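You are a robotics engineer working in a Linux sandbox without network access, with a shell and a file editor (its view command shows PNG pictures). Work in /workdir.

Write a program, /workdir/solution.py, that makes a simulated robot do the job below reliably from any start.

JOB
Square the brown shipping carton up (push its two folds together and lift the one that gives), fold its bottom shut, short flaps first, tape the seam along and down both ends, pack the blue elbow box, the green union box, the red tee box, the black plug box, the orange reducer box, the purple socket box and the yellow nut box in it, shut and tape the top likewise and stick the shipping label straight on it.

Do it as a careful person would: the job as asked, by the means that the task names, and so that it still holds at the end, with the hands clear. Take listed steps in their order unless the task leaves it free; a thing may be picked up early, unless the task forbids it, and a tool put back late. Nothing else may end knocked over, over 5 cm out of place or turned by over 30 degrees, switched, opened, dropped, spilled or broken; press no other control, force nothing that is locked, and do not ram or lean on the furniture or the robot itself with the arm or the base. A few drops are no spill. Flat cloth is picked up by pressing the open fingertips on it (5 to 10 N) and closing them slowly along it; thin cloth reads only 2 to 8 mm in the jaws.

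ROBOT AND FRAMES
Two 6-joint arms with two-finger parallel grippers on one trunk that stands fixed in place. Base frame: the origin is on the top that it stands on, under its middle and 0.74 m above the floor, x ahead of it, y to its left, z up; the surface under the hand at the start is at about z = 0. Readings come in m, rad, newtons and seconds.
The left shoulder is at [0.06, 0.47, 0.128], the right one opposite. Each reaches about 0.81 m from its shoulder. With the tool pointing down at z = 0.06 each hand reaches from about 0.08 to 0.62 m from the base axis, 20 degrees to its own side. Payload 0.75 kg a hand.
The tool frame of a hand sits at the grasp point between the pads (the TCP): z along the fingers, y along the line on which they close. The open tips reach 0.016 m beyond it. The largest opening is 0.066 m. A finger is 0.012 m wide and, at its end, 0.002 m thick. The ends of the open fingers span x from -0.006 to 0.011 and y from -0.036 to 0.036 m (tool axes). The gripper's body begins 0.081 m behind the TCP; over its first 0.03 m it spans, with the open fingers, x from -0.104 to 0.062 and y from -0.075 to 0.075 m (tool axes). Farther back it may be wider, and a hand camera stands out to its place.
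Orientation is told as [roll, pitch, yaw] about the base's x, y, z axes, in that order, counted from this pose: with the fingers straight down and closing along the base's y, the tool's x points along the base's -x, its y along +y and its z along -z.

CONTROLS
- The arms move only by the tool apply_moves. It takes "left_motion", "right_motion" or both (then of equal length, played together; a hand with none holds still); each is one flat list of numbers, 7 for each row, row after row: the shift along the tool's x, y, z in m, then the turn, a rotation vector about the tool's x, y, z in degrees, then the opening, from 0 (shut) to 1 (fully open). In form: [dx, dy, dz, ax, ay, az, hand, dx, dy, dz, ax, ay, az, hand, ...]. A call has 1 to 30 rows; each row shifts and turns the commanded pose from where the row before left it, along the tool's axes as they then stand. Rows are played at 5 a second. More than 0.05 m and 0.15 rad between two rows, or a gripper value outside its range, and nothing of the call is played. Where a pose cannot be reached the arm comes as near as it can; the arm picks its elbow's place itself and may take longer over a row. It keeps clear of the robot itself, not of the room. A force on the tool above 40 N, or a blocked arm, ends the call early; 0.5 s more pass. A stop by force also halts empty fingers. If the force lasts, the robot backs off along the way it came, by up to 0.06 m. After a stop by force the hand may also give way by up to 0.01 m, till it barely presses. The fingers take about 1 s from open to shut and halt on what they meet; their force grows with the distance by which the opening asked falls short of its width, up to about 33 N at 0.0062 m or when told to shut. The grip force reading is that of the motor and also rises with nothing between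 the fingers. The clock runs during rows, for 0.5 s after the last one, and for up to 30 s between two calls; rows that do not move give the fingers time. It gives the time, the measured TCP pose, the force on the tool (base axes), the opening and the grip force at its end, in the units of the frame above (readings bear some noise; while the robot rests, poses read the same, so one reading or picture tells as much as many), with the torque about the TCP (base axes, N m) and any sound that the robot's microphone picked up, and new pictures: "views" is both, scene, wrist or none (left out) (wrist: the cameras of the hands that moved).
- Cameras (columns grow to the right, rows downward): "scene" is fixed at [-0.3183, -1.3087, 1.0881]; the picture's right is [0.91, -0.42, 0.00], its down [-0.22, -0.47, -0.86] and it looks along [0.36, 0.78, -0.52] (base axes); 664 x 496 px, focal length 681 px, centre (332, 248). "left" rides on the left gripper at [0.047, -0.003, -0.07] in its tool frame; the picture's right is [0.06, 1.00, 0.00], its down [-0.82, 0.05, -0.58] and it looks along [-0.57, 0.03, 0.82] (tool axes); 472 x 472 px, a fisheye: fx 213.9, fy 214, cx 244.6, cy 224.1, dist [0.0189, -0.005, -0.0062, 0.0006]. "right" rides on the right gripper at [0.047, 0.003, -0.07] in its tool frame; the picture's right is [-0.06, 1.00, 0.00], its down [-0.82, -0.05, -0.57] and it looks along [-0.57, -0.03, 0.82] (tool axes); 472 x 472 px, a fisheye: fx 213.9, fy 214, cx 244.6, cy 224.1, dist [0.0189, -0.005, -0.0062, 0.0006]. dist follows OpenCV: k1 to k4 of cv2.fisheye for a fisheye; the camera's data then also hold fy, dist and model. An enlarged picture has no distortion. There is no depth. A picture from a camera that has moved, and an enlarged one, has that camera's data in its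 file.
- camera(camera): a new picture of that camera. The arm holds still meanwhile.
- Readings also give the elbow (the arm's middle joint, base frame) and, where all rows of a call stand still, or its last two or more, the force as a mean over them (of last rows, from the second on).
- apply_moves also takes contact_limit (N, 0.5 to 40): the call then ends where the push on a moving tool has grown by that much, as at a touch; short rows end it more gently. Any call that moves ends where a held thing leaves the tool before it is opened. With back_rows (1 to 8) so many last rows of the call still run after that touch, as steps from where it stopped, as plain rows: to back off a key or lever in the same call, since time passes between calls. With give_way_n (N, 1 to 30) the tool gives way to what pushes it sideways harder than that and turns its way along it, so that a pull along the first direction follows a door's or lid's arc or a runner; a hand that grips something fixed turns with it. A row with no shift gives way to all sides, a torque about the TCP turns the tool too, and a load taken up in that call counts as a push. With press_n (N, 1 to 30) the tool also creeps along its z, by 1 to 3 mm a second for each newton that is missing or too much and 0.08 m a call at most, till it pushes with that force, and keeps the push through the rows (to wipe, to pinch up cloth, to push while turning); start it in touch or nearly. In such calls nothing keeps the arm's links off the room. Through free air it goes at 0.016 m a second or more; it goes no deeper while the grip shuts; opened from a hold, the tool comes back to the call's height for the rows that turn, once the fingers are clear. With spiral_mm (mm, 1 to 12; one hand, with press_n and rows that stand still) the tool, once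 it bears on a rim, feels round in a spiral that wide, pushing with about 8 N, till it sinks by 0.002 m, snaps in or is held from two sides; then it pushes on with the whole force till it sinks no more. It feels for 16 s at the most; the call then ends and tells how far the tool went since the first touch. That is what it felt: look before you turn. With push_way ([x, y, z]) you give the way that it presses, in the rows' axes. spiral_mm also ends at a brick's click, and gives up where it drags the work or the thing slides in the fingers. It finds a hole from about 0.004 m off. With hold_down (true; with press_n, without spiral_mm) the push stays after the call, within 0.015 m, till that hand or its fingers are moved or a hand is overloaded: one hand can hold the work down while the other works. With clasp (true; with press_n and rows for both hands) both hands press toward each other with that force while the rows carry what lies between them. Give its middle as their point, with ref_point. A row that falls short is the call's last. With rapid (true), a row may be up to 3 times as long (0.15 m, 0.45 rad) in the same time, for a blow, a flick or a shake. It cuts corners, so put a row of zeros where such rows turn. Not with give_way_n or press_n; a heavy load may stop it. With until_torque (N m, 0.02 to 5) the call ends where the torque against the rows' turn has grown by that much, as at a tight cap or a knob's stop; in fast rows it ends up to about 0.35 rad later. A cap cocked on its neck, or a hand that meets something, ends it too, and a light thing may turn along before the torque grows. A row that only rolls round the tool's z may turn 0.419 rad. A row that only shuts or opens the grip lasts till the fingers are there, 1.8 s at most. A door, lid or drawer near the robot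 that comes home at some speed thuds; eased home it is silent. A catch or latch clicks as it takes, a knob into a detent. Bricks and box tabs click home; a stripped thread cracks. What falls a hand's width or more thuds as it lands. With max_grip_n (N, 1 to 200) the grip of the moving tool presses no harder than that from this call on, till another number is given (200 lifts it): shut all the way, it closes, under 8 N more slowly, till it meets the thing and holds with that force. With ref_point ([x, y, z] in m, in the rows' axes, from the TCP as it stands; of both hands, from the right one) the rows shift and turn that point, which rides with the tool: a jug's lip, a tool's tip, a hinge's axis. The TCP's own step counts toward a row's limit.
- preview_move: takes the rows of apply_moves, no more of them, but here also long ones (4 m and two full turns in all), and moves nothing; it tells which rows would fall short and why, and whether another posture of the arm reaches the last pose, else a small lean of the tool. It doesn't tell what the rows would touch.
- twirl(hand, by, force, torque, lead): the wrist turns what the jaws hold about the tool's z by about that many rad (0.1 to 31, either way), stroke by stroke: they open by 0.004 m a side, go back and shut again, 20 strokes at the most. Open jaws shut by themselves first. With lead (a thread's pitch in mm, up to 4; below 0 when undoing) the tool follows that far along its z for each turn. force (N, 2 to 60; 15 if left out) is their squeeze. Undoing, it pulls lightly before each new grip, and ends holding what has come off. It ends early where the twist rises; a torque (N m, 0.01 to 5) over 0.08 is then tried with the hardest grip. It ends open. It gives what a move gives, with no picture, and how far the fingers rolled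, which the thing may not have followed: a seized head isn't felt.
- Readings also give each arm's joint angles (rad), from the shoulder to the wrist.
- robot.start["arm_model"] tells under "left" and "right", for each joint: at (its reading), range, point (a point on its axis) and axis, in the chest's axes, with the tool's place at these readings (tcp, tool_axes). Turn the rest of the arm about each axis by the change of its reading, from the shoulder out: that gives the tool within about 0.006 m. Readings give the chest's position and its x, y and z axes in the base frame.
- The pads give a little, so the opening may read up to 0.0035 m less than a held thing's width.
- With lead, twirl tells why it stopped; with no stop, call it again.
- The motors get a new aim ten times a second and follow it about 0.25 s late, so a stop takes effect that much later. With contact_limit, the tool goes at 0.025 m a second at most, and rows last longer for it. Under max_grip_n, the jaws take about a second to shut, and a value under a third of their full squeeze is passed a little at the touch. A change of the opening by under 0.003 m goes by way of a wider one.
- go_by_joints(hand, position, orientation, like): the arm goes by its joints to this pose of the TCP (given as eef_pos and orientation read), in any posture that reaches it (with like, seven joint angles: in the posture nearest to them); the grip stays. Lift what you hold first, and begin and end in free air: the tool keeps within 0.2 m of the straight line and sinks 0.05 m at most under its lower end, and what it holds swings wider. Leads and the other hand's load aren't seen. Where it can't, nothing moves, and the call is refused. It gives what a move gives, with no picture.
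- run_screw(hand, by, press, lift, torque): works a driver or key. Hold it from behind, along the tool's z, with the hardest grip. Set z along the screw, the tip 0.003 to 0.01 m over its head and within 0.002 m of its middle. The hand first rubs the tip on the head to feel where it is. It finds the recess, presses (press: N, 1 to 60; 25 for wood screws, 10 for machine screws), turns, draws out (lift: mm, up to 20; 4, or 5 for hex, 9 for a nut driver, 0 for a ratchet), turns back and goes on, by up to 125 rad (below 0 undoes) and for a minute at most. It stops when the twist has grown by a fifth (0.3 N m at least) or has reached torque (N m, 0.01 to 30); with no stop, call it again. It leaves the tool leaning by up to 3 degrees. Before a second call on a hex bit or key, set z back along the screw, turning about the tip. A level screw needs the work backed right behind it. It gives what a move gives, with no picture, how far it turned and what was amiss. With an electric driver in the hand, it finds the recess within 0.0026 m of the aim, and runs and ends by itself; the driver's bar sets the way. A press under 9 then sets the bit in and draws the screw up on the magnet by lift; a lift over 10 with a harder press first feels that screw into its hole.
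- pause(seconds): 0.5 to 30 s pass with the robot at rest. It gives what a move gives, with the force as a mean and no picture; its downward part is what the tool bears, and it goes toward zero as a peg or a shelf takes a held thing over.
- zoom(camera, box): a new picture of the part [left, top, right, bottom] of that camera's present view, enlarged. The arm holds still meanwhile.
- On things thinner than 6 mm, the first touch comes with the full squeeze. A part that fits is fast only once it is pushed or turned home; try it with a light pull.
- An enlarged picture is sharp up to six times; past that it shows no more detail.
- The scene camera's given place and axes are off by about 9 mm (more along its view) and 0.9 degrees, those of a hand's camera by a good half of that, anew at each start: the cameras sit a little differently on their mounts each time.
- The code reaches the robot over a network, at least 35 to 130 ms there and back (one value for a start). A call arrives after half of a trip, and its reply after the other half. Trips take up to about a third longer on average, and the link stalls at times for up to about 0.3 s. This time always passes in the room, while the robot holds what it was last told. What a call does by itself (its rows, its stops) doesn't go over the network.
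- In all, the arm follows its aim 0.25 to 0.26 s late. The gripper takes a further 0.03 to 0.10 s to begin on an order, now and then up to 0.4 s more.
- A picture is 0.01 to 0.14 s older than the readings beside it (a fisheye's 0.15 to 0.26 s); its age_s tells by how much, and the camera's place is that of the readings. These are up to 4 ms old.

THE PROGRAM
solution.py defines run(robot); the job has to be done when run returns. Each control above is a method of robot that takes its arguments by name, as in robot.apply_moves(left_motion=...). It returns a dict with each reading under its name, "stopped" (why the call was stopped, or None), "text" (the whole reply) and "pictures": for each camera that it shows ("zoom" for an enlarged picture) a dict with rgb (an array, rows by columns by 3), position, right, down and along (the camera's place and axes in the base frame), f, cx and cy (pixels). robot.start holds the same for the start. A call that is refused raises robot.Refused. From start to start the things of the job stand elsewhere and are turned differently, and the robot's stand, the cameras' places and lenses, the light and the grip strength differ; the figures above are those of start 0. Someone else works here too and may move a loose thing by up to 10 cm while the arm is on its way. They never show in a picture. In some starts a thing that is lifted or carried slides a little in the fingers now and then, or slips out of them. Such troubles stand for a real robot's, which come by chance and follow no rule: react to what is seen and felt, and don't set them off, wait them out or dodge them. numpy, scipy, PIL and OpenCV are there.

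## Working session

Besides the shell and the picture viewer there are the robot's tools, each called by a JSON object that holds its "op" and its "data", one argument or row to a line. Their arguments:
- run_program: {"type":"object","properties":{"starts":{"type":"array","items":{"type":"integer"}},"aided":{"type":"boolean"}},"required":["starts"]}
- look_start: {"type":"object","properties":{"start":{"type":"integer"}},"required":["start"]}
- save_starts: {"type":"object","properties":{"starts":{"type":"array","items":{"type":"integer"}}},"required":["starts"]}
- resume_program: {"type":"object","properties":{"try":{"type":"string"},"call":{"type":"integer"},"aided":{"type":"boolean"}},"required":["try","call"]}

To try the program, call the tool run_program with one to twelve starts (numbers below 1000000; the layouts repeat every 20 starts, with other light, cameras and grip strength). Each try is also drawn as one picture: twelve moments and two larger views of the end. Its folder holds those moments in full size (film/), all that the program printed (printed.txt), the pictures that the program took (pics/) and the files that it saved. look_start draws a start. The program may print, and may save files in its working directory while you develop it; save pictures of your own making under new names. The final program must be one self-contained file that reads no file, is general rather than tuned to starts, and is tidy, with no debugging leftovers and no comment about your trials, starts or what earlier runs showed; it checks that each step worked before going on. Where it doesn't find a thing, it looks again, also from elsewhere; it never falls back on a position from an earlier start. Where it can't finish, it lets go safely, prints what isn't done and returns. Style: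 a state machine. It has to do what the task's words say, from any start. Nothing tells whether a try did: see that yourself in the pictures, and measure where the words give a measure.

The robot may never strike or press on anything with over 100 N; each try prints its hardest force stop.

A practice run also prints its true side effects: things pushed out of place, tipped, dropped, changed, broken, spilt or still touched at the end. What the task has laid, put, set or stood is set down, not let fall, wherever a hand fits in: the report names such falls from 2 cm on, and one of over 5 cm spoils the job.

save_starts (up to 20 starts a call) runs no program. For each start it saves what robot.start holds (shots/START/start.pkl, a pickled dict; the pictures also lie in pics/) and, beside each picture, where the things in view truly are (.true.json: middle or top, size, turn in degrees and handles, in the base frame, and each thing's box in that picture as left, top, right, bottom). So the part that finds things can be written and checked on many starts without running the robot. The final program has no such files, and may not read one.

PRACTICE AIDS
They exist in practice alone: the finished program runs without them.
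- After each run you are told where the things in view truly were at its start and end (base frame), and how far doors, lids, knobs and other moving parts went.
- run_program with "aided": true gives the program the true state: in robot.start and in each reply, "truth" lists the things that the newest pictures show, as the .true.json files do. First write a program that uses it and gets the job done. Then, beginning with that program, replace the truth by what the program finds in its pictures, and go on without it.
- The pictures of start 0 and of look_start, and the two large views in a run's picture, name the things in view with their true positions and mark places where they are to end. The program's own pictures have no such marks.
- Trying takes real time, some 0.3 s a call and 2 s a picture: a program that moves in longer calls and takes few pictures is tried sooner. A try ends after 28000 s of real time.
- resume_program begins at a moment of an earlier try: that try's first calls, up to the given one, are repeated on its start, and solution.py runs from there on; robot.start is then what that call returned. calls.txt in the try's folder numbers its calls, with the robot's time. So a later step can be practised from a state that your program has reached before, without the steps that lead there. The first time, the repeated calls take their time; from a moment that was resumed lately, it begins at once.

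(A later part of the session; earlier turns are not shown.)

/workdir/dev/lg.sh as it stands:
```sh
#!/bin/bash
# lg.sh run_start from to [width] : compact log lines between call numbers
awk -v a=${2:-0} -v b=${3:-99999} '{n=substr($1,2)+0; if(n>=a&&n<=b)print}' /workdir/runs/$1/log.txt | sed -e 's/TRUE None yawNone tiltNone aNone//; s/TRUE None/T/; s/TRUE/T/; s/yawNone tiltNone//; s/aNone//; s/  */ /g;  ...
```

```bash
cd /workdir; dev/lg.sh 083_start16 176 222 190 | grep -v "TROUBLE"; echo; dev/lg.sh 083_start18 168 216 190 | grep -v "TROUBLE"
```

```text
#176 t360 swing l[0 0 -1] w2 T [320 30 138] yaw-46.0 tilt86 a79 bB-3 lB2
#177 t361 down l[2 0 4] w2 T [318 28 126] yaw-45.0 tilt90 a79 lB2
#178 t362 open l[1 2 -1] w45 T [318 28 127] yaw-45.0 tilt90 a79 
#179 t364 leave l[-1 -1 1] w45 T [318 28 127] yaw-45.0 tilt90 a79 
#179 t364 go l 0.99 q[-1. -0.3 1.6 -0. 1.3 0. ] r 0.98 q[1.1 -0. 1.3 -0. 1.3 0. ]
#184 t368 look lrs 0.4s car 373/385 
#184 t368 carton [319 24 126] [-46 0 0] sk80 up[1 1 0 1] | T [318 28 127] yaw-45.0 tilt90 a79 
#184 t368 ===== fold cpu 46 pics 64 real 603
#184 t368 go l 0.94 [0, 0, -45, 52] q[-1.3 -0.3 1.9 0.4 1. -1.4] r 0.66 [0, -18, 45, 52] q[0.6 0.7 0.6 0.7 1.8 -0.5]
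#189 t374 look lrs 0.3s car 410/438 fee 49/79 
#189 t374 carton [319 24 126] [-46 0 0] sk79 up[1 1 0 1] | T [318 28 127] yaw-45.0 tilt90 a79 
#190 t376 meet l[0 0 -2] w0 r[1 -1 -1] w0 T [318 28 127] yaw-45.0 tilt90 a79 
#191 t380 fold l[1 1 28] w0 r[14 -13 30] w0 T [326 21 126] yaw-34.0 tilt90 a82 bB-13 fB-15 lB68 rB65
#191 t380 ===== recover cpu 47 pics 67 real 621
#192 t382 fold l[-1 0 0] w0 T [314 31 126] yaw-32.0 tilt90 a87 bB-2 lB33 rB73
#193 t383 fold r[0 -2 2] w0 T [311 28 127] yaw-33.0 tilt90 a88 lB33 rB36
#193 t383 ===== fold cpu 47 pics 67 real 625
#193 t383 go l 0.97 q[-1. -0.2 1.5 -0. 1.3 0. ] r 0.97 q[1.1 -0.1 1.4 -0. 1.3 0. ]
#198 t387 look lrs 2.9s car 328/360 
#198 t387 carton [312 23 126] [-33 0 0] sk87 up[0 36 -4 33] | T [312 27 127] yaw-33.0 tilt90 a87 lB33 rB36
#198 t387 place ('fold', 'tape') [0.31 0.04 -46. ] [0.77, 0.36] 23.4s
#198 t387 go l 0.96 [0, 0, 44, 0, [0.31, 0.04, -46.0]] q[-1.6 -0.2 2.2 0.9 0.9 -1.5] r 0.85 [0, 20, 44, 0, [0.31, 0.04, -46.0]] q[0.5 0.8 0.7 0.9 1.7 -2.1]
#202 t419 look lrs 0.3s car 421/450 fee 80/119 
#202 t419 carton [312 23 126] [-33 0 0] sk87 up[0 36 -3 32] | T [311 27 127] yaw-33.0 tilt90 a87 lB33 rB36
#203 t421 meet l[0 2 -1] w66 r[0 -1 2] w66 T [311 27 127] yaw-33.0 tilt90 a87 lB33 rB36
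#204 t423 squeeze l[-8 -1 0] w66 r[13 -9 1] w66 T [314 23 126] yaw-31.0 tilt90 a88 lB33 rB36
#205 t424 carry l[-5 2 -3] w66 r[13 -12 -2] w66 T [316 42 128] yaw-42.0 tilt90 a86 lB33 rB36
#206 t426 down l[-4 0 4] w66 r[13 -10 5] w66 T [324 49 126] yaw-37.0 tilt90 a80 lB32 rB36
#207 t428 leave l[-1 0 0] w66 r[0 -2 -1] w66 T [322 52 127] yaw-37.0 tilt90 a82 lB32 rB36
#207 t428 go l 0.96 q[-1. -0.3 1.6 -0. 1.3 0. ] r 0.96 q[1.1 -0. 1.3 -0. 1.3 0. ]
#211 t433 look lrs 0.3s car 352/383 yel 5/8 
#211 t433 carton [322 48 126] [-38 0 0] sk83 up[-1 36 -4 33] | T [322 52 127] yaw-37.0 tilt90 a82 bB-3 fB-2 lB32 rB36
#211 t433 ===== recover cpu 75 pics 76 real 717
#211 t433 ===== fold cpu 75 pics 76 real 717
#211 t433 go l 1.00 q[-1. -0.3 1.6 -0. 1.3 0. ] r 1.00 q[1.1 -0. 1.3 -0. 1.3 0. ]
#215 t435 look lrs 0.4s car 330/364 
#215 t435 carton [323 48 126] [-38 0 1] sk83 up[-2 36 -4 33] | T [322 52 127] yaw-37.0 tilt90 a82 bB-3 fB-2 lB32 rB36
#215 t435 place ('fold',) [0.31 0.06 -58. ] [0.97] 2.3s
#215 t435 go l 0.86 [0, 20, 44, 0, [0.31, 0.06, -58.0]] q[-1.6 -0.2 2.2 1. 1.1 -1.3] r 0.85 [0, 20, 44, 0, [0.31, 0.06, -58.0]] q[0.5 0.8 0.7 0.9 1.6 -2. ]
#219 t443 look lrs 0.3s car 463/497 gre 15/23 
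#219 t443 carton [323 48 126] [-38 0 1] sk82 up[-2 36 -4 32] | T [322 52 127] yaw-37.0 tilt90 a82 lB32 rB36
#220 t445 meet l[-1 2 -1] w66 r[0 -1 3] w66 T [322 52 127] yaw-37.0 tilt90 a82 lB32 rB36
#221 t447 squeeze l[-7 0 -1] w65 r[13 -10 0] w66 T [322 43 126] yaw-33.0 tilt90 a85 lB32 rB36
#222 t448 carry l[-2 2 -3] w66 r[12 -10 -2] w66 T [296 49 129] yaw-45.0 tilt90 a77 lB33 rB36

#172 t323 look lrs 0.4s car 366/384 gre 23/33 
#172 t323 carton [332 -1 126] [-49 0 0] sk83 up[1 -1 0 1] | T [324 2 127] yaw-48.0 tilt90 a82 
#172 t323 ===== fold cpu 21 pics 58 real 544
#172 t323 go l 0.98 [0, 0, 45, 52] q[-1.3 -0.2 1.8 0.3 1. 0.3] r 0.79 [0, -10, 45, 52] q[0.5 0.6 0.6 0.7 1.8 -0.6]
#177 t330 look lrs 0.3s car 441/458 blu 21/22[12,-1,-1] 
#177 t330 carton [332 -1 126] [-49 0 0] sk83 up[1 -1 0 1] | T [324 2 127] yaw-48.0 tilt90 a82 
#178 t332 meet l[0 -1 -1] w0 r[1 -2 1] w0 T [324 2 127] yaw-48.0 tilt90 a82 
#179 t336 fold l[6 1 21] w0 r[8 -9 22] w0 T [330 -6 126] yaw-38.0 tilt90 a86 bB-6 fB-6 lB76 rB75
#179 t336 ===== recover cpu 22 pics 61 real 563
#180 t338 fold l[0 -1 0] w0 T [323 -2 126] yaw-36.0 tilt90 a87 lB37 rB78
#181 t339 fold r[1 -2 0] w0 T [318 -2 127] yaw-37.0 tilt90 a88 lB37 rB40
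#181 t339 ===== fold cpu 22 pics 61 real 566
#181 t339 go l 0.98 q[-1. -0.1 1.4 -0. 1.3 0. ] r 0.97 q[1.1 -0.1 1.4 -0. 1.3 0. ]
#186 t344 look lrs 2.7s car 324/369 gre 20/30 
#186 t344 carton [327 -7 126] [-38 0 0] sk87 up[0 40 0 36] | T [318 -2 127] yaw-37.0 tilt90 a88 lB37 rB40
#186 t344 place ('fold', 'tape') [0.33 0. -50. ] [0.94, 0.82] 0.9s
#186 t344 go l 0.96 [0, 0, 44, 0, [0.33, 0.0, -50.0]] q[-1.5 -0.1 2.1 0.9 0.8 -1.4] r 0.86 [1, 20, 44, 0, [0.33, 0.0, -50.0]] q[0.5 0.7 1. 0.8 1.6 1. ]
#191 t356 look lrs 0.3s car 403/444 blu 29/32[13,0,0] gre 10/15 
#191 t356 carton [326 -6 126] [-38 0 0] sk88 up[0 40 -1 36] | T [318 -2 127] yaw-37.0 tilt90 a88 lB37 rB40
#192 t358 meet l[0 -1 1] w66 r[0 -1 -1] w66 T [318 -2 127] yaw-37.0 tilt90 a88 lB37 rB40
#193 t359 squeeze l[-8 -3 1] w66 r[11 -9 2] w66 T [321 -7 126] yaw-35.0 tilt90 a87 lB37 rB40
#194 t361 carry l[-4 -1 -2] w66 r[11 -13 -2] w66 T [320 -9 128] yaw-43.0 tilt90 a83 lB37 rB40
#195 t362 down l[-3 -1 8] w66 r[13 -12 5] w66 T [321 -10 126] yaw-43.0 tilt90 a82 lB37 rB40
#196 t365 leave l[-1 -1 0] w66 r[1 -3 0] w66 T [318 -7 127] yaw-43.0 tilt90 a83 lB37 rB40
#196 t365 go l 0.97 q[-1. -0.1 1.5 -0. 1.3 0. ] r 0.97 q[1.1 -0.1 1.4 -0. 1.3 0. ]
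#200 t369 look lrs 0.3s car 357/389 gre 20/30 
#200 t369 carton [325 -9 126] [-44 0 0] sk84 up[-1 40 -3 38] | T [318 -7 127] yaw-43.0 tilt90 a83 bB-2 fB-2 lB37 rB40
#200 t369 go l 0.98 [0, 0, 38] q[-1.1 -0.3 2.1 0.5 0.6 -0.2] r 0.96 [0, 0, 38] q[0.5 0.4 1.1 0.9 1.8 -0.8]
#205 t376 look lrs 0.3s car 434/488 blu 22/22[13,0,0] 
#205 t376 carton [325 -9 126] [-44 0 0] sk84 up[-1 40 -4 37] | T [318 -7 127] yaw-43.0 tilt90 a83 bB-2 fB-2 lB37 rB40
#206 t377 hover l[0 -1 -2] w46 r[0 -4 -1] w66 T [318 -7 127] yaw-43.0 tilt90 a83 bB-2 fB-2 lB37 rB40
#207 t380 short l[1 3 28] w45 r[5 -6 21] w66 T [322 -8 126] yaw-44.0 tilt90 a84 bB-9 fB-9 lB67 rB68
#207 t380 ===== recover cpu 27 pics 73 real 633
#208 t382 short l[0 -2 1] w46 T [318 -5 126] yaw-44.0 tilt90 a87 lB37 rB95
#209 t383 short r[1 -3 -1] w66 T [318 -6 127] yaw-44.0 tilt90 a87 lB37 rB48
#209 t383 ===== fold cpu 27 pics 73 real 636
#209 t383 go l 0.98 q[-1.1 -0.1 1.4 -0. 1.3 0. ] r 0.96 q[1.1 -0.2 1.5 -0. 1.3 0. ]
#214 t387 look lrs 3.0s car 363/385 
#214 t387 carton [319 -18 126] [-50 0 0] sk87 up[-1 49 -2 38] | T [311 -16 127] yaw-49.0 tilt90 a87 lB37 rB48
#214 t387 go l 0.98 [0, 0, 38] q[-1. -0.3 2.1 0.3 0.5 0.1] r 0.97 [0, 0, 38] q[0.5 0.2 1.4 0.9 1.7 -0.8]
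```

```bash
cd /workdir; for r in runs/080_start* runs/083_start*; do echo -n "${r#runs/} "; grep -E " (meet +l\[[^]]*\] w0 r\[[^]]*\] w0|fold +l\[[^]]*\] w[0-9]+ r\[|hover +l|short +l\[[^]]*\] w[0-9]+ r)" $r/log.txt | sed -E 's/^#[0-9]+ t[0-9]+ +//; s/ w[0-9]+ TRUE (\[[^]]*\]|None) yaw([-0-9]+|None)[.0]* tilt[0-9None]+/ y\2/; s/ w[0-9]+//; s/\[ +/[/g; s/ +/ /g; s/ [bflr][BT]-?[0-9]+//g; s/^(meet|hover) l\[[^]]*\] r\[[^]]*\]/|/' | tr -d '\n' | cut -c1-330; echo; done
```

```text
080_start0 
080_start1 | y-58 a83 fold l[2 1 3] r[2 1 2] y-44 a87| y-44 a88short l[1 2 5] r[0 3 2] y-45 a87| y-41 a87| y-52 a92short l[0 -1 5] r[1 1 1] y-52 a91| y-65 a88 

080_start2 | y-49 a82 fold l[5 1 20] r[8 -9 20] y-39 a86| y-44 a84short l[2 3 26] r[6 -5 20] y-45 a84| y-50 a87short l[4 2 5] r[2 -1 2] y-52 a88| y-48 a88 

080_start3 | y-49 a88 fold l[0 -3 6] r[1 -2 4] y-48 a89| y-48 a88short l[2 -1 6] r[-1 0 3] y-48 a87| y-66 a88 

080_start4 | y-54 a85 fold l[1 -1 6] r[2 -1 4] y-48 a87| y-48 a88short l[1 -1 3] r[0 0 2] y-48 a87

080_start5 | y-53 a85 fold l[3 -1 3] r[2 -4 8] y-49 a88| y-50 a88short l[1 0 3] r[-1 1 3] y-51 a88| y-49 a88 | y-51 a88| y-52 a88fold l[2 1 5] r[0 -2 2] y-52 a88| y-52 a88short l[3 1 3] r[-1 -1 1] y-52 a88

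080_start6 
080_start7 | y-50 a88 fold l[-1 -1 4] r[-1 1 2] y-50 a89| y-50 a89short l[0 0 4] r[-1 0 0] y-50 a88

080_start8 | y-45 a85 fold l[3 1 3] r[3 -3 8] y-42 a87| y-42 a87| y-53 a95short l[3 0 10] r[1 1 2] y-53 a92| y-49 a88 | y-51 a88| y-52 a88fold l[1 2 3] r[2 -1 3] y-52 a88| y-52 a88short l[0 1 2] r[0 1 2] y-52 a88

080_start9 
083_start10 | y-53 a90 fold l[0 -1 2] r[-1 1 2] y-52 a90| y-52 a90short l[1 0 6] r[0 2 1] y-53 a88| y-49 a88 

083_start11 | y-54 a84 fold l[2 -1 4] r[2 -4 11] y-47 a87| y-47 a87short l[1 -1 2] r[0 0 4] y-47 a88| y-54 a88 

083_start12 | y-49 a85 fold l[1 1 4] r[-2 1 3] y-47 a88| y-47 a87short l[1 1 4] r[-1 1 3] y-48 a87| y-48 a88 

083_start13 | y-54 a89 fold l[1 0 4] r[2 -2 4] y-53 a89| y-53 a89short l[2 0 3] r[1 -1 1] y-54 a88

083_start14 | y-50 a85 fold l[1 2 3] r[2 -2 10] y-42 a87| y-42 a88short l[0 0 4] r[0 -1 3] y-43 a87| y-49 a88 | y-50 a88| y-51 a88 fold l[1 1 2] r[-1 1 2] y-51 a88| y-51 a88short l[0 1 4] r[0 -1 1] y-51 a88

083_start15 | y-54 a84 fold l[3 -1 4] r[2 -2 6] y-50 a88| y-50 a88short l[3 1 3] r[-1 -1 2] y-51 a87| y-49 a87 

083_start16 | y-45 a79 fold l[1 1 28] r[14 -13 30] y-34 a82| y-47 a82fold l[1 0 3] r[2 -3 10] y-47 a88| y-47 a88short l[0 -1 7] r[1 0 2] y-47 a87| y-43 a90 | y-44 a90| y-44 a90fold l[-1 -2 1] r[3 -1 3] y-44 a90| y-44 a90short l[-2 0 4] r[0 2 2] y-44 a90

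083_start17 | y-50 a84 fold l[1 1 3] r[3 -3 14] y-41 a88| y-42 a88short l[-2 0 4] r[1 0 2] y-42 a87| y-49 a88 | y-51 a88| y-48 a88fold l[2 -1 3] r[3 -1 4] y-48 a88| y-48 a88short l[0 -2 7] r[0 0 2] y-48 a88

083_start18 | y-48 a82 fold l[6 1 21] r[8 -9 22] y-38 a86| y-43 a83short l[1 3 28] r[5 -6 21] y-44 a84| y-49 a87short l[3 -1 6] r[1 -1 4] y-51 a88| y-49 a88 

083_start19 | y-49 a86 fold l[0 -1 5] r[4 -2 3] y-47 a88| y-47 a87short l[0 1 4] r[1 1 2] y-48 a87| y-69 a88 | y-71 a88| y-72 a88fold l[0 0 3] r[1 1 4] y-72 a88| y-72 a88short l[1 1 12] r[0 2 4] y-72 a88
```

```bash
cd /workdir; dev/lg.sh 083_start12 46 150 170 | grep -E "flat place|slide|carton \[|TROUBLE|=====|  l\[.*r\[" | grep -v "open\|leave\|lift" | head -40; echo; dev/lg.sh 083_start14 46 200 170 | grep -E "flat place|slide|TROUBLE|=====|  l\[.*r\[|^#[0-9]+ t[0-9]+ l\[" | grep -v "open\|leave\|lift" | head -40
```

```text
#49 t114 ===== make_room cpu 11 pics 19 real 180
#49 t114 flat place [0.364 0.034 -89.936] [0.33 0.18 -80. ]
#52 t118 carton [363 33 7] [-90 90 0] sk2 up[0 0 0 0] | T yaw-90.0 tilt0 a2 
#66 t134 carton [365 33 7] [-90 90 0] sk2 up[0 0 0 0] | T yaw-90.0 tilt0 a2 
#80 t151 carton [364 32 7] [-90 90 0] sk2 up[0 0 0 0] | T yaw-90.0 tilt0 a2 
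#95 t171 carton [365 34 6] [-90 90 0] sk2 up[0 0 0 0] | T [364 33 6] yaw-90.0 tilt0 a2 
#105 t187 carton [338 158 6] [-80 90 0] sk2 up[0 0 0 0] | T [337 158 6] yaw-80.0 tilt0 a2 
#110 t192 carton [338 159 6] [-80 90 0] sk2 up[0 0 0 0] | T [338 158 6] a2 
#121 t205 carton [335 166 6] [-80 90 0] sk2 up[0 0 0 0] | T [334 166 6] yaw-80.0 tilt0 a2 
#126 t209 carton [336 166 6] [-80 90 0] sk2 up[0 0 0 0] | T [334 166 6] yaw-80.0 tilt0 a2 
#138 t222 carton [334 170 6] [-79 90 0] sk2 up[0 0 0 0] | T [334 169 6] yaw-80.0 tilt0 a2 
#138 t222 TROUBLE make_room:2250 < do_make_room:3147 :: the flat carton does not slide to its place
#138 t222 ===== recover cpu 22 pics 52 real 386
#138 t222 ===== make_room cpu 22 pics 52 real 386
#142 t223 carton [334 170 6] [-79 90 0] sk2 up[0 0 0 0] | T [334 169 6] yaw-80.0 tilt0 a2 
#142 t223 flat place [0.334 0.17 -79.399] [0.334 0.17 -79.399]
#142 t223 ===== square cpu 24 pics 55 real 394
#147 t230 carton [334 170 6] [-80 90 0] sk2 up[0 0 0 0] | T [334 169 6] yaw-80.0 tilt0 a2 

#48 t106 ===== make_room cpu 8 pics 19 real 174
#48 t106 flat place [0.313 0.034 -102.48 ] [0.33 0.18 -80. ]
#139 t231 l[0 1 3] w30 r[-1 0 4] w30 T [315 34 6] a2 
#140 t235 l[1 -1 2] w31 r[-1 -1 6] w30 T [332 166 6] a2 
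#153 t254 l[0 2 4] w30 r[2 -1 7] w30 T [332 166 6] a2 
#154 t255 l[0 2 4] w30 r[2 -1 6] w30 T [332 166 6] a2 
#155 t256 l[1 2 5] w30 r[2 -1 5] w30 T [332 166 6] a2 
#156 t256 l[1 1 4] w30 r[3 -1 6] w30 T [332 166 6] a2 
#157 t258 l[0 -1 2] w30 r[1 -1 0] w30 T [332 168 6] a2 
#170 t275 l[-1 1 4] w30 r[3 -1 5] w30 T [332 168 6] a2 
#171 t275 l[0 1 4] w30 r[3 -1 4] w30 T [332 168 6] a2 
#172 t276 l[1 -2 3] w30 r[1 -2 3] w30 T [332 173 6] a2 
#178 t283 TROUBLE make_room:2250 < do_make_room:3147 :: the flat carton does not slide to its place
#178 t283 ===== recover cpu 23 pics 67 real 487
#178 t283 ===== make_room cpu 23 pics 67 real 487
#182 t285 flat place [0.331 0.173 -80.61 ] [0.331 0.173 -80.61 ]
#182 t285 ===== square cpu 25 pics 70 real 495
```

```bash
cd /workdir && wc -l src/*.py && cat src/a_geometry.py src/f_arms.py
```

```text
   114 src/a_geometry.py
   117 src/b_arm.py
   188 src/c_things.py
   170 src/d_belief.py
   404 src/e_view.py
   422 src/f_arms.py
   233 src/g_eyes.py
   187 src/h_handwork.py
    83 src/i_survey.py
   224 src/j_boxes.py
   241 src/k_squaring.py
   212 src/l_flaps.py
   207 src/m_tape.py
   135 src/n_turning.py
    61 src/o_packing.py
   118 src/p_label.py
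   208 src/y_job.py
   197 src/z_dev.py
  3521 total
"""Set up, tape, pack, close and label a shipping carton with two arms.

The job is a state machine (class Job). It rests on three layers:
  Belief and Eyes  keep one Gaussian estimate of the things, the cameras' mounts and the
                   arms' reading errors, and refine it by fitting model edges to pictures;
  Arms             moves the true fingertips, and plans joint paths round all that is known;
  the skills       each do one piece of handwork and are checked by looking afterwards.
Lengths are in metres; angles in the skills are in degrees, elsewhere in radians.
"""
import collections
import contextlib
import itertools

import cv2
import numpy as np

cv2.setNumThreads(1)

DEG = np.pi / 180
X, Y, Z = np.eye(3)
FLAT = np.array([1.0, 1.0, 0.0])
HANDS = ("left", "right")
SIDE = {"left": 1, "right": -1}
OTHER = {"left": "right", "right": "left"}


class Trouble(Exception):
    """A step could not be done as planned; then names the state to go on from, if it is another one."""

    def __init__(self, text, then=None):
        super().__init__(text)
        self.then = then


class Slipped(Trouble):
    """A thing has left the fingers."""

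    def __init__(self, name):
        super().__init__(f"the {name} slipped out of the fingers")
        self.name = name


class NoWay(Trouble):
    """The arms cannot take the poses that a piece of work needs."""


class NoPath(Trouble):
    """The planner found no way between two postures."""


# ---------------------------------------------------------------- geometry

def norm(v):
    return float(np.linalg.norm(v))


def unit(v):
    v = np.asarray(v, float)
    return v / (np.linalg.norm(v, axis=-1, keepdims=True) + 1e-12)


def wrap(angle, period=2 * np.pi):
    return (angle + period / 2) % period - period / 2


def rot(vector):
    return cv2.Rodrigues(np.asarray(vector, float))[0]


def rotvec(R):
    return cv2.Rodrigues(np.ascontiguousarray(R))[0].ravel()


def turn(axis, angle):
    """Rotation about base axis 0, 1 or 2; an array of angles gives an array of matrices."""
    c, s = np.cos(angle), np.sin(angle)
    i, j = (axis + 1) % 3, (axis + 2) % 3
    R = np.zeros(np.shape(angle) + (3, 3))
    R[..., axis, axis] = 1
    R[..., i, i] = R[..., j, j] = c
    R[..., j, i], R[..., i, j] = s, -s
    return R


def cross(a, b):
    return np.array([a[1] * b[2] - a[2] * b[1], a[2] * b[0] - a[0] * b[2], a[0] * b[1] - a[1] * b[0]])


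def frame(z, y):
    """Tool axes with the fingers along z, closing as nearly as possible along y."""
    z = unit(z)
    y = unit(y - z * (y @ z))
    return np.column_stack([cross(y, z), y, z])


def heading(azimuth, pitch=0.0):
    """Unit vector of an azimuth and a downward pitch, both in degrees."""
    a, p = azimuth * DEG, pitch * DEG
    return np.array([np.cos(a) * np.cos(p), np.sin(a) * np.cos(p), -np.sin(p)])


def azimuth_of(v):
    return np.arctan2(v[1], v[0]) / DEG


def distance_outside(excess):
    """Signed distance from a box, given by how much a point exceeds its extent along each axis."""
    return np.linalg.norm(np.maximum(excess, 0), axis=-1) + np.minimum(excess.max(axis=-1), 0)


def ramp(value, zero, one):
    return np.clip((value - zero) / (one - zero), 0, 1)


# ---------------------------------------------------------------- moving the arms

Pose = collections.namedtuple("Pose", "p R opening", defaults=(None, None, None))
TIP_AT = np.array([0.003, 0, TIP])
GUN_FLATNESS = 0.48  # carried flatter than this, the gun twists out of true by its own weight


def tip_pose(point, R, opening=None):
    """The pose that brings the middle of the fingertips to a point."""
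    return Pose(point - R @ TIP_AT, R, opening)


def between(a, b, t):
    return Pose(a.p + t * (b.p - a.p), a.R @ rot(t * rotvec(a.R.T @ b.R)), b.opening)


def steps_between(a, b, step, angle):
    return max(1, int(np.ceil(max(norm(b.p - a.p) / step, norm(rotvec(a.R.T @ b.R)) / angle) - 1e-6)))


def joint_leg(a, b, step):
    """Postures from a to b; where the wrist straightens, it alone moves, since its roll is not defined there."""
    corners = [a, b]
    if a[4] * b[4] < 0:
        straight, bend = a + (b - a) * a[4] / (a[4] - b[4]), np.eye(6)[4] * np.sign(a[4])
        corners = [a, straight + min(0.2, abs(a[4])) * bend, straight - min(0.2, abs(b[4])) * bend, b]
    parts = [np.linspace(u, v, int(np.abs((v - u) * [2, 2, 1.7, 0.9, 1, 0.7]).max() / step) + 2)[1:]
             for u, v in zip(corners, corners[1:])]
    return np.vstack(parts)


class Room:
    """What one arm has to keep clear of."""

    def __init__(self, arms, hand, ignore=(), touch=(), other=True):
        """Things, or (thing, part) pairs, can be ignored; those to touch concern all but the fingers and their load."""
        belief, self.hand = arms.belief, hand
        self.opening = max(arms.opening[hand], arms.width(hand))
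        self.carried, self.base = arms.carried(hand), belief.base(hand)
        solids, self.touched = ARM_BASE[hand] + ARM_BASE[OTHER[hand]] + POLE + arms.keep_out, []
        for name in belief.things():
            if name not in belief.holder and name not in ignore:
                own = [solid for i, solid in enumerate(belief.solids([name])) if (name, i) not in ignore]
                self.touched += range(len(solids), len(solids) + len(own)) if name in touch else []
                solids = solids + own
        self.halves = np.array([solid.half for solid, _, _ in solids])
        self.axes = np.hstack([R for _, R, _ in solids])
        self.origins = np.concatenate([p @ R for _, R, p in solids])
        self.walls, self.guard, self.has_gun = arms.walls, arms.guard, belief.held_by(hand) == "gun"
        self.other = arms.balls(OTHER[hand])[None] if other else None

    def balls(self, q, opening=None):
        balls = arm_balls(self.hand, q, self.opening if opening is None else opening, self.carried)
        balls[..., :3] = balls[..., :3] @ self.base[0].T + self.base[1]
        return balls

    def guard_gaps(self, balls):
        """The robot will not bring a hand into a cylinder round its own shoulder."""
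        balls = balls[:, UPPER_BALLS:LOAD.start]
        away = balls[..., :3] - SHOULDER[self.hand]
        outside = np.stack([np.linalg.norm(away[..., :2], axis=2) - self.guard, away[..., 2]], axis=2)
        return (distance_outside(outside) - balls[..., 3]).min(axis=1)

    def gaps(self, q, opening=None, on_bench=False):
        """The least free space round the arm in each of an array of true postures."""
        balls = self.balls(q, opening)
        centres, radii = balls[..., :3], balls[..., 3]
        outside = np.abs(centres @ self.axes - self.origins).reshape(*radii.shape, -1, 3) - self.halves
        gaps = distance_outside(outside) - radii[..., None]
        gaps[:, :UPPER_BALLS, :len(ARM_BASE[self.hand])] = 1
        gaps[:, :, :2 * len(ARM_BASE[self.hand]) + len(POLE)] -= 0.008
        gaps[:, FINGERS, self.touched] = gaps[:, LOAD, self.touched] = 1
        above = centres[..., 2] - radii
        if on_bench:
            above[:, FINGERS] = above[:, LOAD] = 1
        least = [gaps.min(axis=(1, 2)), above.min(axis=1),
                 ((self.walls - centres[..., :2]).min(axis=2) - radii).min(axis=1),
                 ball_gaps(balls[:, :ARM_BALLS - 2], balls[:, ARM_BALLS:]), self.guard_gaps(balls)]
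        if self.has_gun and not on_bench:
            flatness = np.abs(unit(centres[:, -1] - centres[:, -2])[:, 2])
            least.append(0.022 + 0.15 * (GUN_FLATNESS - flatness))
        if self.other is not None:
            least.append(ball_gaps(balls, self.other))
        return np.min(least, axis=0)

    def route(self, start, goal, rng):
        """Corners of a clear path in joint space (a two-sided random tree, then shortened), or None."""
        end_gaps = self.gaps(np.array([start, goal]))

        def clear(a, b):
            q = joint_leg(a, b, 0.07)
            needed = np.minimum.reduce([np.full(len(q), 0.022)] + [
                gap - 0.002 + 0.03 * np.abs(q - end).max(axis=1) for end, gap in zip((start, goal), end_gaps)])
            return all((self.gaps(q[k::3]) >= needed[k::3]).all() for k in range(min(3, len(q))))

        def branch(tree, k):
            return (branch(tree, tree[k][1]) if k else []) + [tree[k][0]]

        def nearest(tree, q):
            return int(np.argmin([np.abs(node - q).sum() for node, _ in tree]))

        if clear(start, goal):
            return [start, goal]
        trees = [[(start, 0)], [(goal, 0)]]
        for k in range(700):
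            tree, far = trees[k % 2], trees[1 - k % 2]
            aim = start + (goal - start) * rng.random() + rng.normal(size=6) * [0.5, 0.4, 0.4, 0.7, 0.7, 0.9] * (0.6 + k / 250)
            parent = nearest(tree, aim)
            stride = aim - tree[parent][0]
            q = tree[parent][0] + stride * min(1, rng.choice([0.25, 0.6, 1.5]) / np.abs(stride).max())
            if joint_margin(q) < 0.08 or q[2] < 0.35 or abs(q[4]) < 0.2 or not clear(tree[parent][0], q):
                continue
            tree.append((q, parent))
            joint = nearest(far, q)
            if clear(q, far[joint][0]):
                path = branch(tree, len(tree) - 1) + branch(far, joint)[::-1]
                return self.shorten(path[::-1] if k % 2 else path, clear)
        return None

    @staticmethod
    def shorten(path, clear):
        short, i = [path[0]], 0
        while i < len(path) - 1:
            i = next(j for j in range(len(path) - 1, i, -1) if j == i + 1 or clear(path[i], path[j]))
            short.append(path[i])
        for _ in range(2):
            for i in range(1, len(short) - 1):
                q = (2 * short[i] + short[i - 1] + short[i + 1]) / 4
                if abs(q[4]) > 0.2 and clear(short[i - 1], q) and clear(q, short[i + 1]):
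                    short[i] = q
        return short


Choice = collections.namedtuple("Choice", "score start postures openings option")


class Arms:
    """Moves the true hands: the reading errors and the joints' lag are allowed for."""

    def __init__(self, robot, belief):
        self.robot, self.belief, self.reply = robot, belief, robot.start
        self.rng = np.random.default_rng(0)
        self.walls, self.guard, self.keep_out = np.array([0.665, 0.585]), 0.115, []
        self.opening = {h: min(FULL_OPENING, self.reply[h + "_width"]) for h in HANDS}
        self.command, self.aim, self.way, self.adrift = {}, {}, {}, set()
        self.heard, self.held_width = "", {}
        self.take(self.reply)
        for h in HANDS:
            self.start_from_reading(h)

    def take(self, reply):
        self.reply = {k: v for k, v in reply.items() if k != "pictures"}
        self.heard += reply.get("text") or ""
        for h in HANDS:
            joints = read_joints(reply, h)
            exact = inverse(h, *read_pose(reply, h), joints)
            self.belief.note_posture(h, joints if exact is None or np.abs(exact - joints).max() > 0.02 else exact)
            self.belief.set(h + " fingers", [max(0, reply[h + "_width"])], [0.0003])

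    def settle(self, hand, picture):
        """A hand camera's picture tells where the arm has come to rest."""
        R = frame(picture["along"], np.array(picture["down"], float)) @ CAMERA_AXES[hand].T
        q = inverse(hand, np.array(picture["position"]) - R @ CAMERA_AT[hand], R, self.belief.read[hand])
        if q is not None and np.abs(q - self.belief.read[hand]).max() < 0.2:
            self.belief.note_posture(hand, q)

    def start_from_reading(self, hand):
        self.command[hand] = read_pose(self.reply, hand)
        self.aim[hand], self.way[hand] = self.belief.read[hand].copy(), np.zeros(6)
        self.adrift.add(hand)

    def width(self, hand):
        return self.reply[hand + "_width"]

    def posture(self, hand):
        """The true posture that an arm aims at."""
        return self.aim[hand] + self.belief.joint_error(hand, self.aim[hand])

    def pose_of(self, hand, q):
        p, R = forward(hand, q)
        base_R, base_p = self.belief.base(hand)
        return Pose(base_R @ p + base_p, base_R @ R, self.opening[hand])

    def pose(self, hand):
        return self.pose_of(hand, self.posture(hand))

    def held_back(self, hand):
        """Where the TCP is less where it aims: a few millimetres in free air, more against something."""
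        return forward(hand, self.belief.read[hand])[0] - forward(hand, self.aim[hand])[0]

    def postures_for(self, hand, pose):
        base_R, base_p = self.belief.base(hand)
        return postures(hand, (pose.p - base_p) @ base_R, base_R.T @ pose.R)

    def solve(self, hand, pose, near):
        q = min(self.postures_for(hand, pose), key=lambda q: np.abs(q - near).sum(), default=None)
        return None if q is None or np.abs(q - near).max() > 1.6 else q

    def carried(self, hand):
        """Balls round what a hand holds, in its tool frame."""
        balls = []
        for name, holder in self.belief.holder.items():
            if holder == hand and name in CARRIED_BALLS:
                state, own = self.belief[name], CARRIED_BALLS[name]
                balls.append(np.column_stack([state[:3] + own[:, :3] @ attitude(state).T, own[:, 3]]))
        return balls

    def balls(self, hand):
        balls = arm_balls(hand, self.belief.true_joints(hand), self.width(hand), self.carried(hand))[0]
        base_R, base_p = self.belief.base(hand)
        balls[:, :3] = balls[:, :3] @ base_R.T + base_p
        return balls

    def limit_margin(self, hand, q):
        """Room to the joints' limits and to a stretched elbow, whose friction under load would read as a large force."""
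        q = np.atleast_2d(q) - self.belief[hand][OFFSET]
        elbow = 0.65 * (q[:, 2].min() - 0.92) if self.belief.held_by(hand) == "gun" else q[:, 2].min() - 0.3
        return min(joint_margin(q).min(), elbow)

    def rate(self, hand, options, room, count, least=0.001):
        """So many of the best usable ways to play one of the options (cost, poses, ...), the best first."""
        hopes, choices, here = [], [], self.posture(hand)
        for option in options:
            cost, poses = option[:2]
            for path in self.postures_for(hand, Pose(np.array([pose.p for pose in poses]), np.array([pose.R for pose in poses]))):
                margin = min(self.limit_margin(hand, path), np.abs(path[:, 4]).min() - 0.06)
                if margin > 0.03 and np.abs(np.diff(path, axis=0)).max(initial=0) < 1.6:
                    hopes.append((min(margin / 0.2, 1), cost + 0.01 * np.abs(path[0] - here).sum(), path, option))
        for ease, cost, path, option in sorted(hopes, key=lambda hope: hope[1] - hope[0]):
            if len(choices) >= count and choices[count - 1].score >= ease - cost:
                break
            openings = np.array([pose.opening or 0.0 for pose in option[1]])
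            if self.belief.held_by(hand):
                openings = np.maximum(openings, self.width(hand))
            gap = room.gaps(path, openings, on_bench=True).min()
            if gap > least:
                choices.append(Choice(min(ease, gap / 0.02) - cost, path[0], path, openings, option))
                choices.sort(key=lambda choice: -choice.score)
        return choices[:count]

    def choose(self, options, ignore=(), touch=(), other=True):
        """The best choice for each hand that has options; two hands' poses are paired off and must stay apart."""
        def rank(pair):
            scores = [choice.score for choice, _ in pair]
            return min(scores) + 0.3 * max(scores)

        alone, choices, solid = len(options) == 1, {}, slice(LOAD.start if "label" in self.belief.holder else None)
        for h in sorted(options, reverse=True):
            room = Room(self, h, ignore, touch, other=other and alone)
            choices[h] = [(choice, room.balls(choice.postures, choice.openings)[:, solid])
                          for choice in self.rate(h, options[h], room, 1 if alone else 10)]
            if not choices[h]:
                raise NoWay(f"the {h} arm has no way to do this")
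            if alone:
                return {h: choices[h][0][0]}
        best = -np.inf, None
        for pair in sorted(itertools.product(*(choices[h] for h in HANDS)), key=rank, reverse=True):
            gap = ball_gaps(*(balls for _, balls in pair)).min() if rank(pair) + 0.6 > best[0] else 0
            if gap > 0:
                best = max(best, (rank(pair) + 0.6 * min(1, gap / 0.015), pair), key=lambda scored: scored[0])
        if best[1] is None:
            raise NoWay("the arms have no way to do this together")
        return {h: choice for h, (choice, _) in zip(HANDS, best[1])}

    def play(self, plans, **options):
        """Run rows of (true posture, opening) for one or both hands. Tells whether they ran to their end."""
        count = max(len(plan) for plan in plans.values())
        rows, ways = [], {h: self.way[h] for h in plans}
        last = {h: (Pose(*self.command[h]), self.aim[h]) for h in plans}
        for k in range(count):
            row = {}
            for h, plan in plans.items():
                q, opening = plan[min(k, len(plan) - 1)]
                aim = q - self.belief.joint_error(h, q - self.belief[h][OFFSET])
                ways[h] = np.clip(ways[h] + (aim - last[h][1]) / 0.002, -1, 1)
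                lag = joint_lag(gravity_torques(h, aim, self.belief.load[h]), ways[h])
                row[h] = Pose(*forward(h, aim - lag), opening), aim, ways[h]
            parts = max(steps_between(last[h][0], row[h][0], 0.047, 0.145) for h in plans)
            rows += [{h: (between(last[h][0], row[h][0], i / parts), *row[h][1:]) for h in plans}
                     for i in range(1, parts + 1)]
            last = row
        for first in range(0, len(rows), 30):
            motions = {h + "_motion": [] for h in plans}
            for row in rows[first:first + 30]:
                for h, (pose, self.aim[h], self.way[h]) in row.items():
                    p, R = self.command[h]
                    numbers = np.r_[(pose.p - p) @ R, rotvec(R.T @ pose.R) / DEG, np.clip(pose.opening / FULL_OPENING, 0, 1)]
                    motions[h + "_motion"] += np.round(numbers, 7).tolist()
                    self.command[h], self.opening[h] = pose[:2], pose.opening
            self.take(self.robot.apply_moves(views="none", **motions, **options))
            astray = [h for h in plans if norm(self.held_back(h)) > 0.06
                      or np.abs(self.belief.read[h] - self.aim[h]).max() > 0.6]
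            if self.reply["stopped"] or astray:
                for h in HANDS if self.reply["stopped"] else plans:
                    self.start_from_reading(h)
                self.check_loads()
                return False
        self.check_loads()
        return True

    def hold(self, name, hand, spread):
        self.belief.take_up(name, hand, spread)
        self.held_width[hand] = self.width(hand)

    def check_loads(self):
        for h in HANDS:
            name = self.belief.held_by(h)
            if name and self.width(h) < self.held_width[h] - 0.012:
                raise Slipped(name)

    def follow(self, step=0.02, must=True, **paths):
        """Move on straight lines through true poses; both hands' lists are played stage by stage together."""
        now = {h: self.pose(h) for h in paths}
        near = {h: self.posture(h) for h in paths}
        plans = {h: [] for h in paths}
        for stage in itertools.zip_longest(*paths.values(), fillvalue=Pose()):
            goals = {h: Pose(*(old if new is None else new for old, new in zip(now[h], pose)))
                     for h, pose in zip(paths, stage)}
            count = max(steps_between(now[h], goals[h], step, 0.04 + 3.5 * step) for h in paths)
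            for h in paths:
                for i in range(1, count + 1):
                    pose = between(now[h], goals[h], i / count)
                    near[h] = self.solve(h, pose, near[h])
                    if near[h] is None or joint_margin(near[h] - self.belief[h][OFFSET]) < 0.012:
                        raise Trouble(f"the {h} arm cannot follow the path")
                    plans[h].append((near[h], pose.opening))
            now = goals
        done = self.play(plans)
        if must and not done:
            raise Trouble("a move was stopped: " + str(self.reply["stopped"]))
        return done

    def learn_from_jam(self, hand):
        """A hand that falls short next to its own shoulder has to stay farther from it."""
        room = Room(self, hand)
        gap = room.guard_gaps(room.balls(self.posture(hand)))[0]
        if gap < 0.015:
            self.guard += max(gap, 0) + 0.004

    def grip(self, **openings):
        self.play({h: [(self.posture(h), opening)] * 2 for h, opening in openings.items()})

    def pause(self, seconds):
        self.take(self.robot.pause(seconds=seconds))

    def regain(self, hand):
        """After a stop the robot's own aim is not known exactly; this sets it anew."""
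        q = self.aim[hand]
        p, R = forward(hand, q - joint_lag(gravity_torques(hand, q, self.belief.load[hand]), np.zeros(6)))
        state = as_state(p, R @ FINGERS_DOWN)
        like = np.insert(q * ([-1, 1, 1, -1, 1, -1] if hand == "left" else 1), 2, 0)
        try:
            self.take(self.robot.go_by_joints(hand=hand, position=p.tolist(), orientation=state[[4, 5, 3]].tolist(),
                                              like=like.tolist()))
        except self.robot.Refused:
            return
        self.command[hand] = p, R
        self.adrift.discard(hand)
        if self.reply["stopped"]:
            self.start_from_reading(hand)

    def rows_along(self, hand, path, pace):
        dense = np.vstack([path[:1]] + [joint_leg(a, b, 0.02) for a, b in zip(path, path[1:])])
        elbow, _, tcp, frames = links(hand, dense)
        turned = np.linalg.norm(np.diff(frames[5], axis=0), axis=(1, 2)) / np.sqrt(2)
        effort = np.max([np.linalg.norm(np.diff(tcp, axis=0), axis=1) / 0.04, turned / 0.135,
                         np.abs(np.diff(dense, axis=0)).max(axis=1) / 0.19], axis=0) / pace
        clock = np.r_[0, np.cumsum(effort)]
        count = int(clock[-1]) + 2
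        speed = np.minimum(1, np.minimum(np.arange(count), np.arange(count)[::-1]) * 0.6 + 0.5)
        times = np.cumsum(speed) / speed.sum() * clock[-1]
        return np.column_stack([np.interp(times, clock, column) for column in dense.T])

    def travel(self, pace=1.0, ignore=(), **goals):
        """Bring one or both arms to true postures by planned paths that touch nothing."""
        for attempt in range(3):
            for h in goals:
                if h in self.adrift and Room(self, h, ignore).gaps(self.posture(h))[0] > 0.012:
                    self.regain(h)
            if all(self.run_plan(plan) for plan in self.plan(goals, pace, ignore)):
                short = [h for h in goals if norm(self.held_back(h)) > 0.012 + 0.03 * self.belief.load[h]]
                if not short:
                    return
                for h in short:
                    self.start_from_reading(h)
        raise Trouble("an arm did not arrive")

    def run_plan(self, plan):
        """Play rows of postures. Arms that meet something go back a little the way they came."""
        plan = {h: np.vstack([self.posture(h), rows]) for h, rows in plan.items()}
        done = self.play({h: [(q, self.opening[h]) for q in rows[1:]] for h, rows in plan.items()})
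        stopped = self.reply["stopped"]
        if stopped:
            reached = {h: np.abs(rows - self.posture(h)).sum(axis=1).argmin() for h, rows in plan.items()}
            self.play({h: [(q, self.opening[h]) for q in plan[h][:max(k, 1)][::-1][:4]] for h, k in reached.items()})
            if "upper arm" in stopped:
                self.walls[1] -= 0.01
            raise Trouble("an arm met something on its way")
        return done

    def plan(self, goals, pace, ignore):
        """Rows for the arms in turn, or for both at once where they stay well apart."""
        for order in itertools.permutations(goals):
            plans, rooms = {}, {}
            for h in order:
                rooms[h] = Room(self, h, ignore)
                if plans:
                    rooms[h].other = rooms[OTHER[h]].balls(goals[OTHER[h]])
                path = rooms[h].route(self.posture(h), goals[h], self.rng)
                if path is None:
                    break
                plans[h] = self.rows_along(h, np.array(path), pace)
            else:
                if len(plans) == 2:
                    k = np.arange(max(len(rows) for rows in plans.values()))
                    gaps = ball_gaps(*(rooms[h].balls(plans[h][np.minimum(k, len(plans[h]) - 1)]) for h in HANDS))
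                    if gaps.min() >= min(0.04, gaps[0], gaps[-1]):
                        return [plans]
                return [{h: plans[h]} for h in order]
        raise NoPath("no clear path")
```

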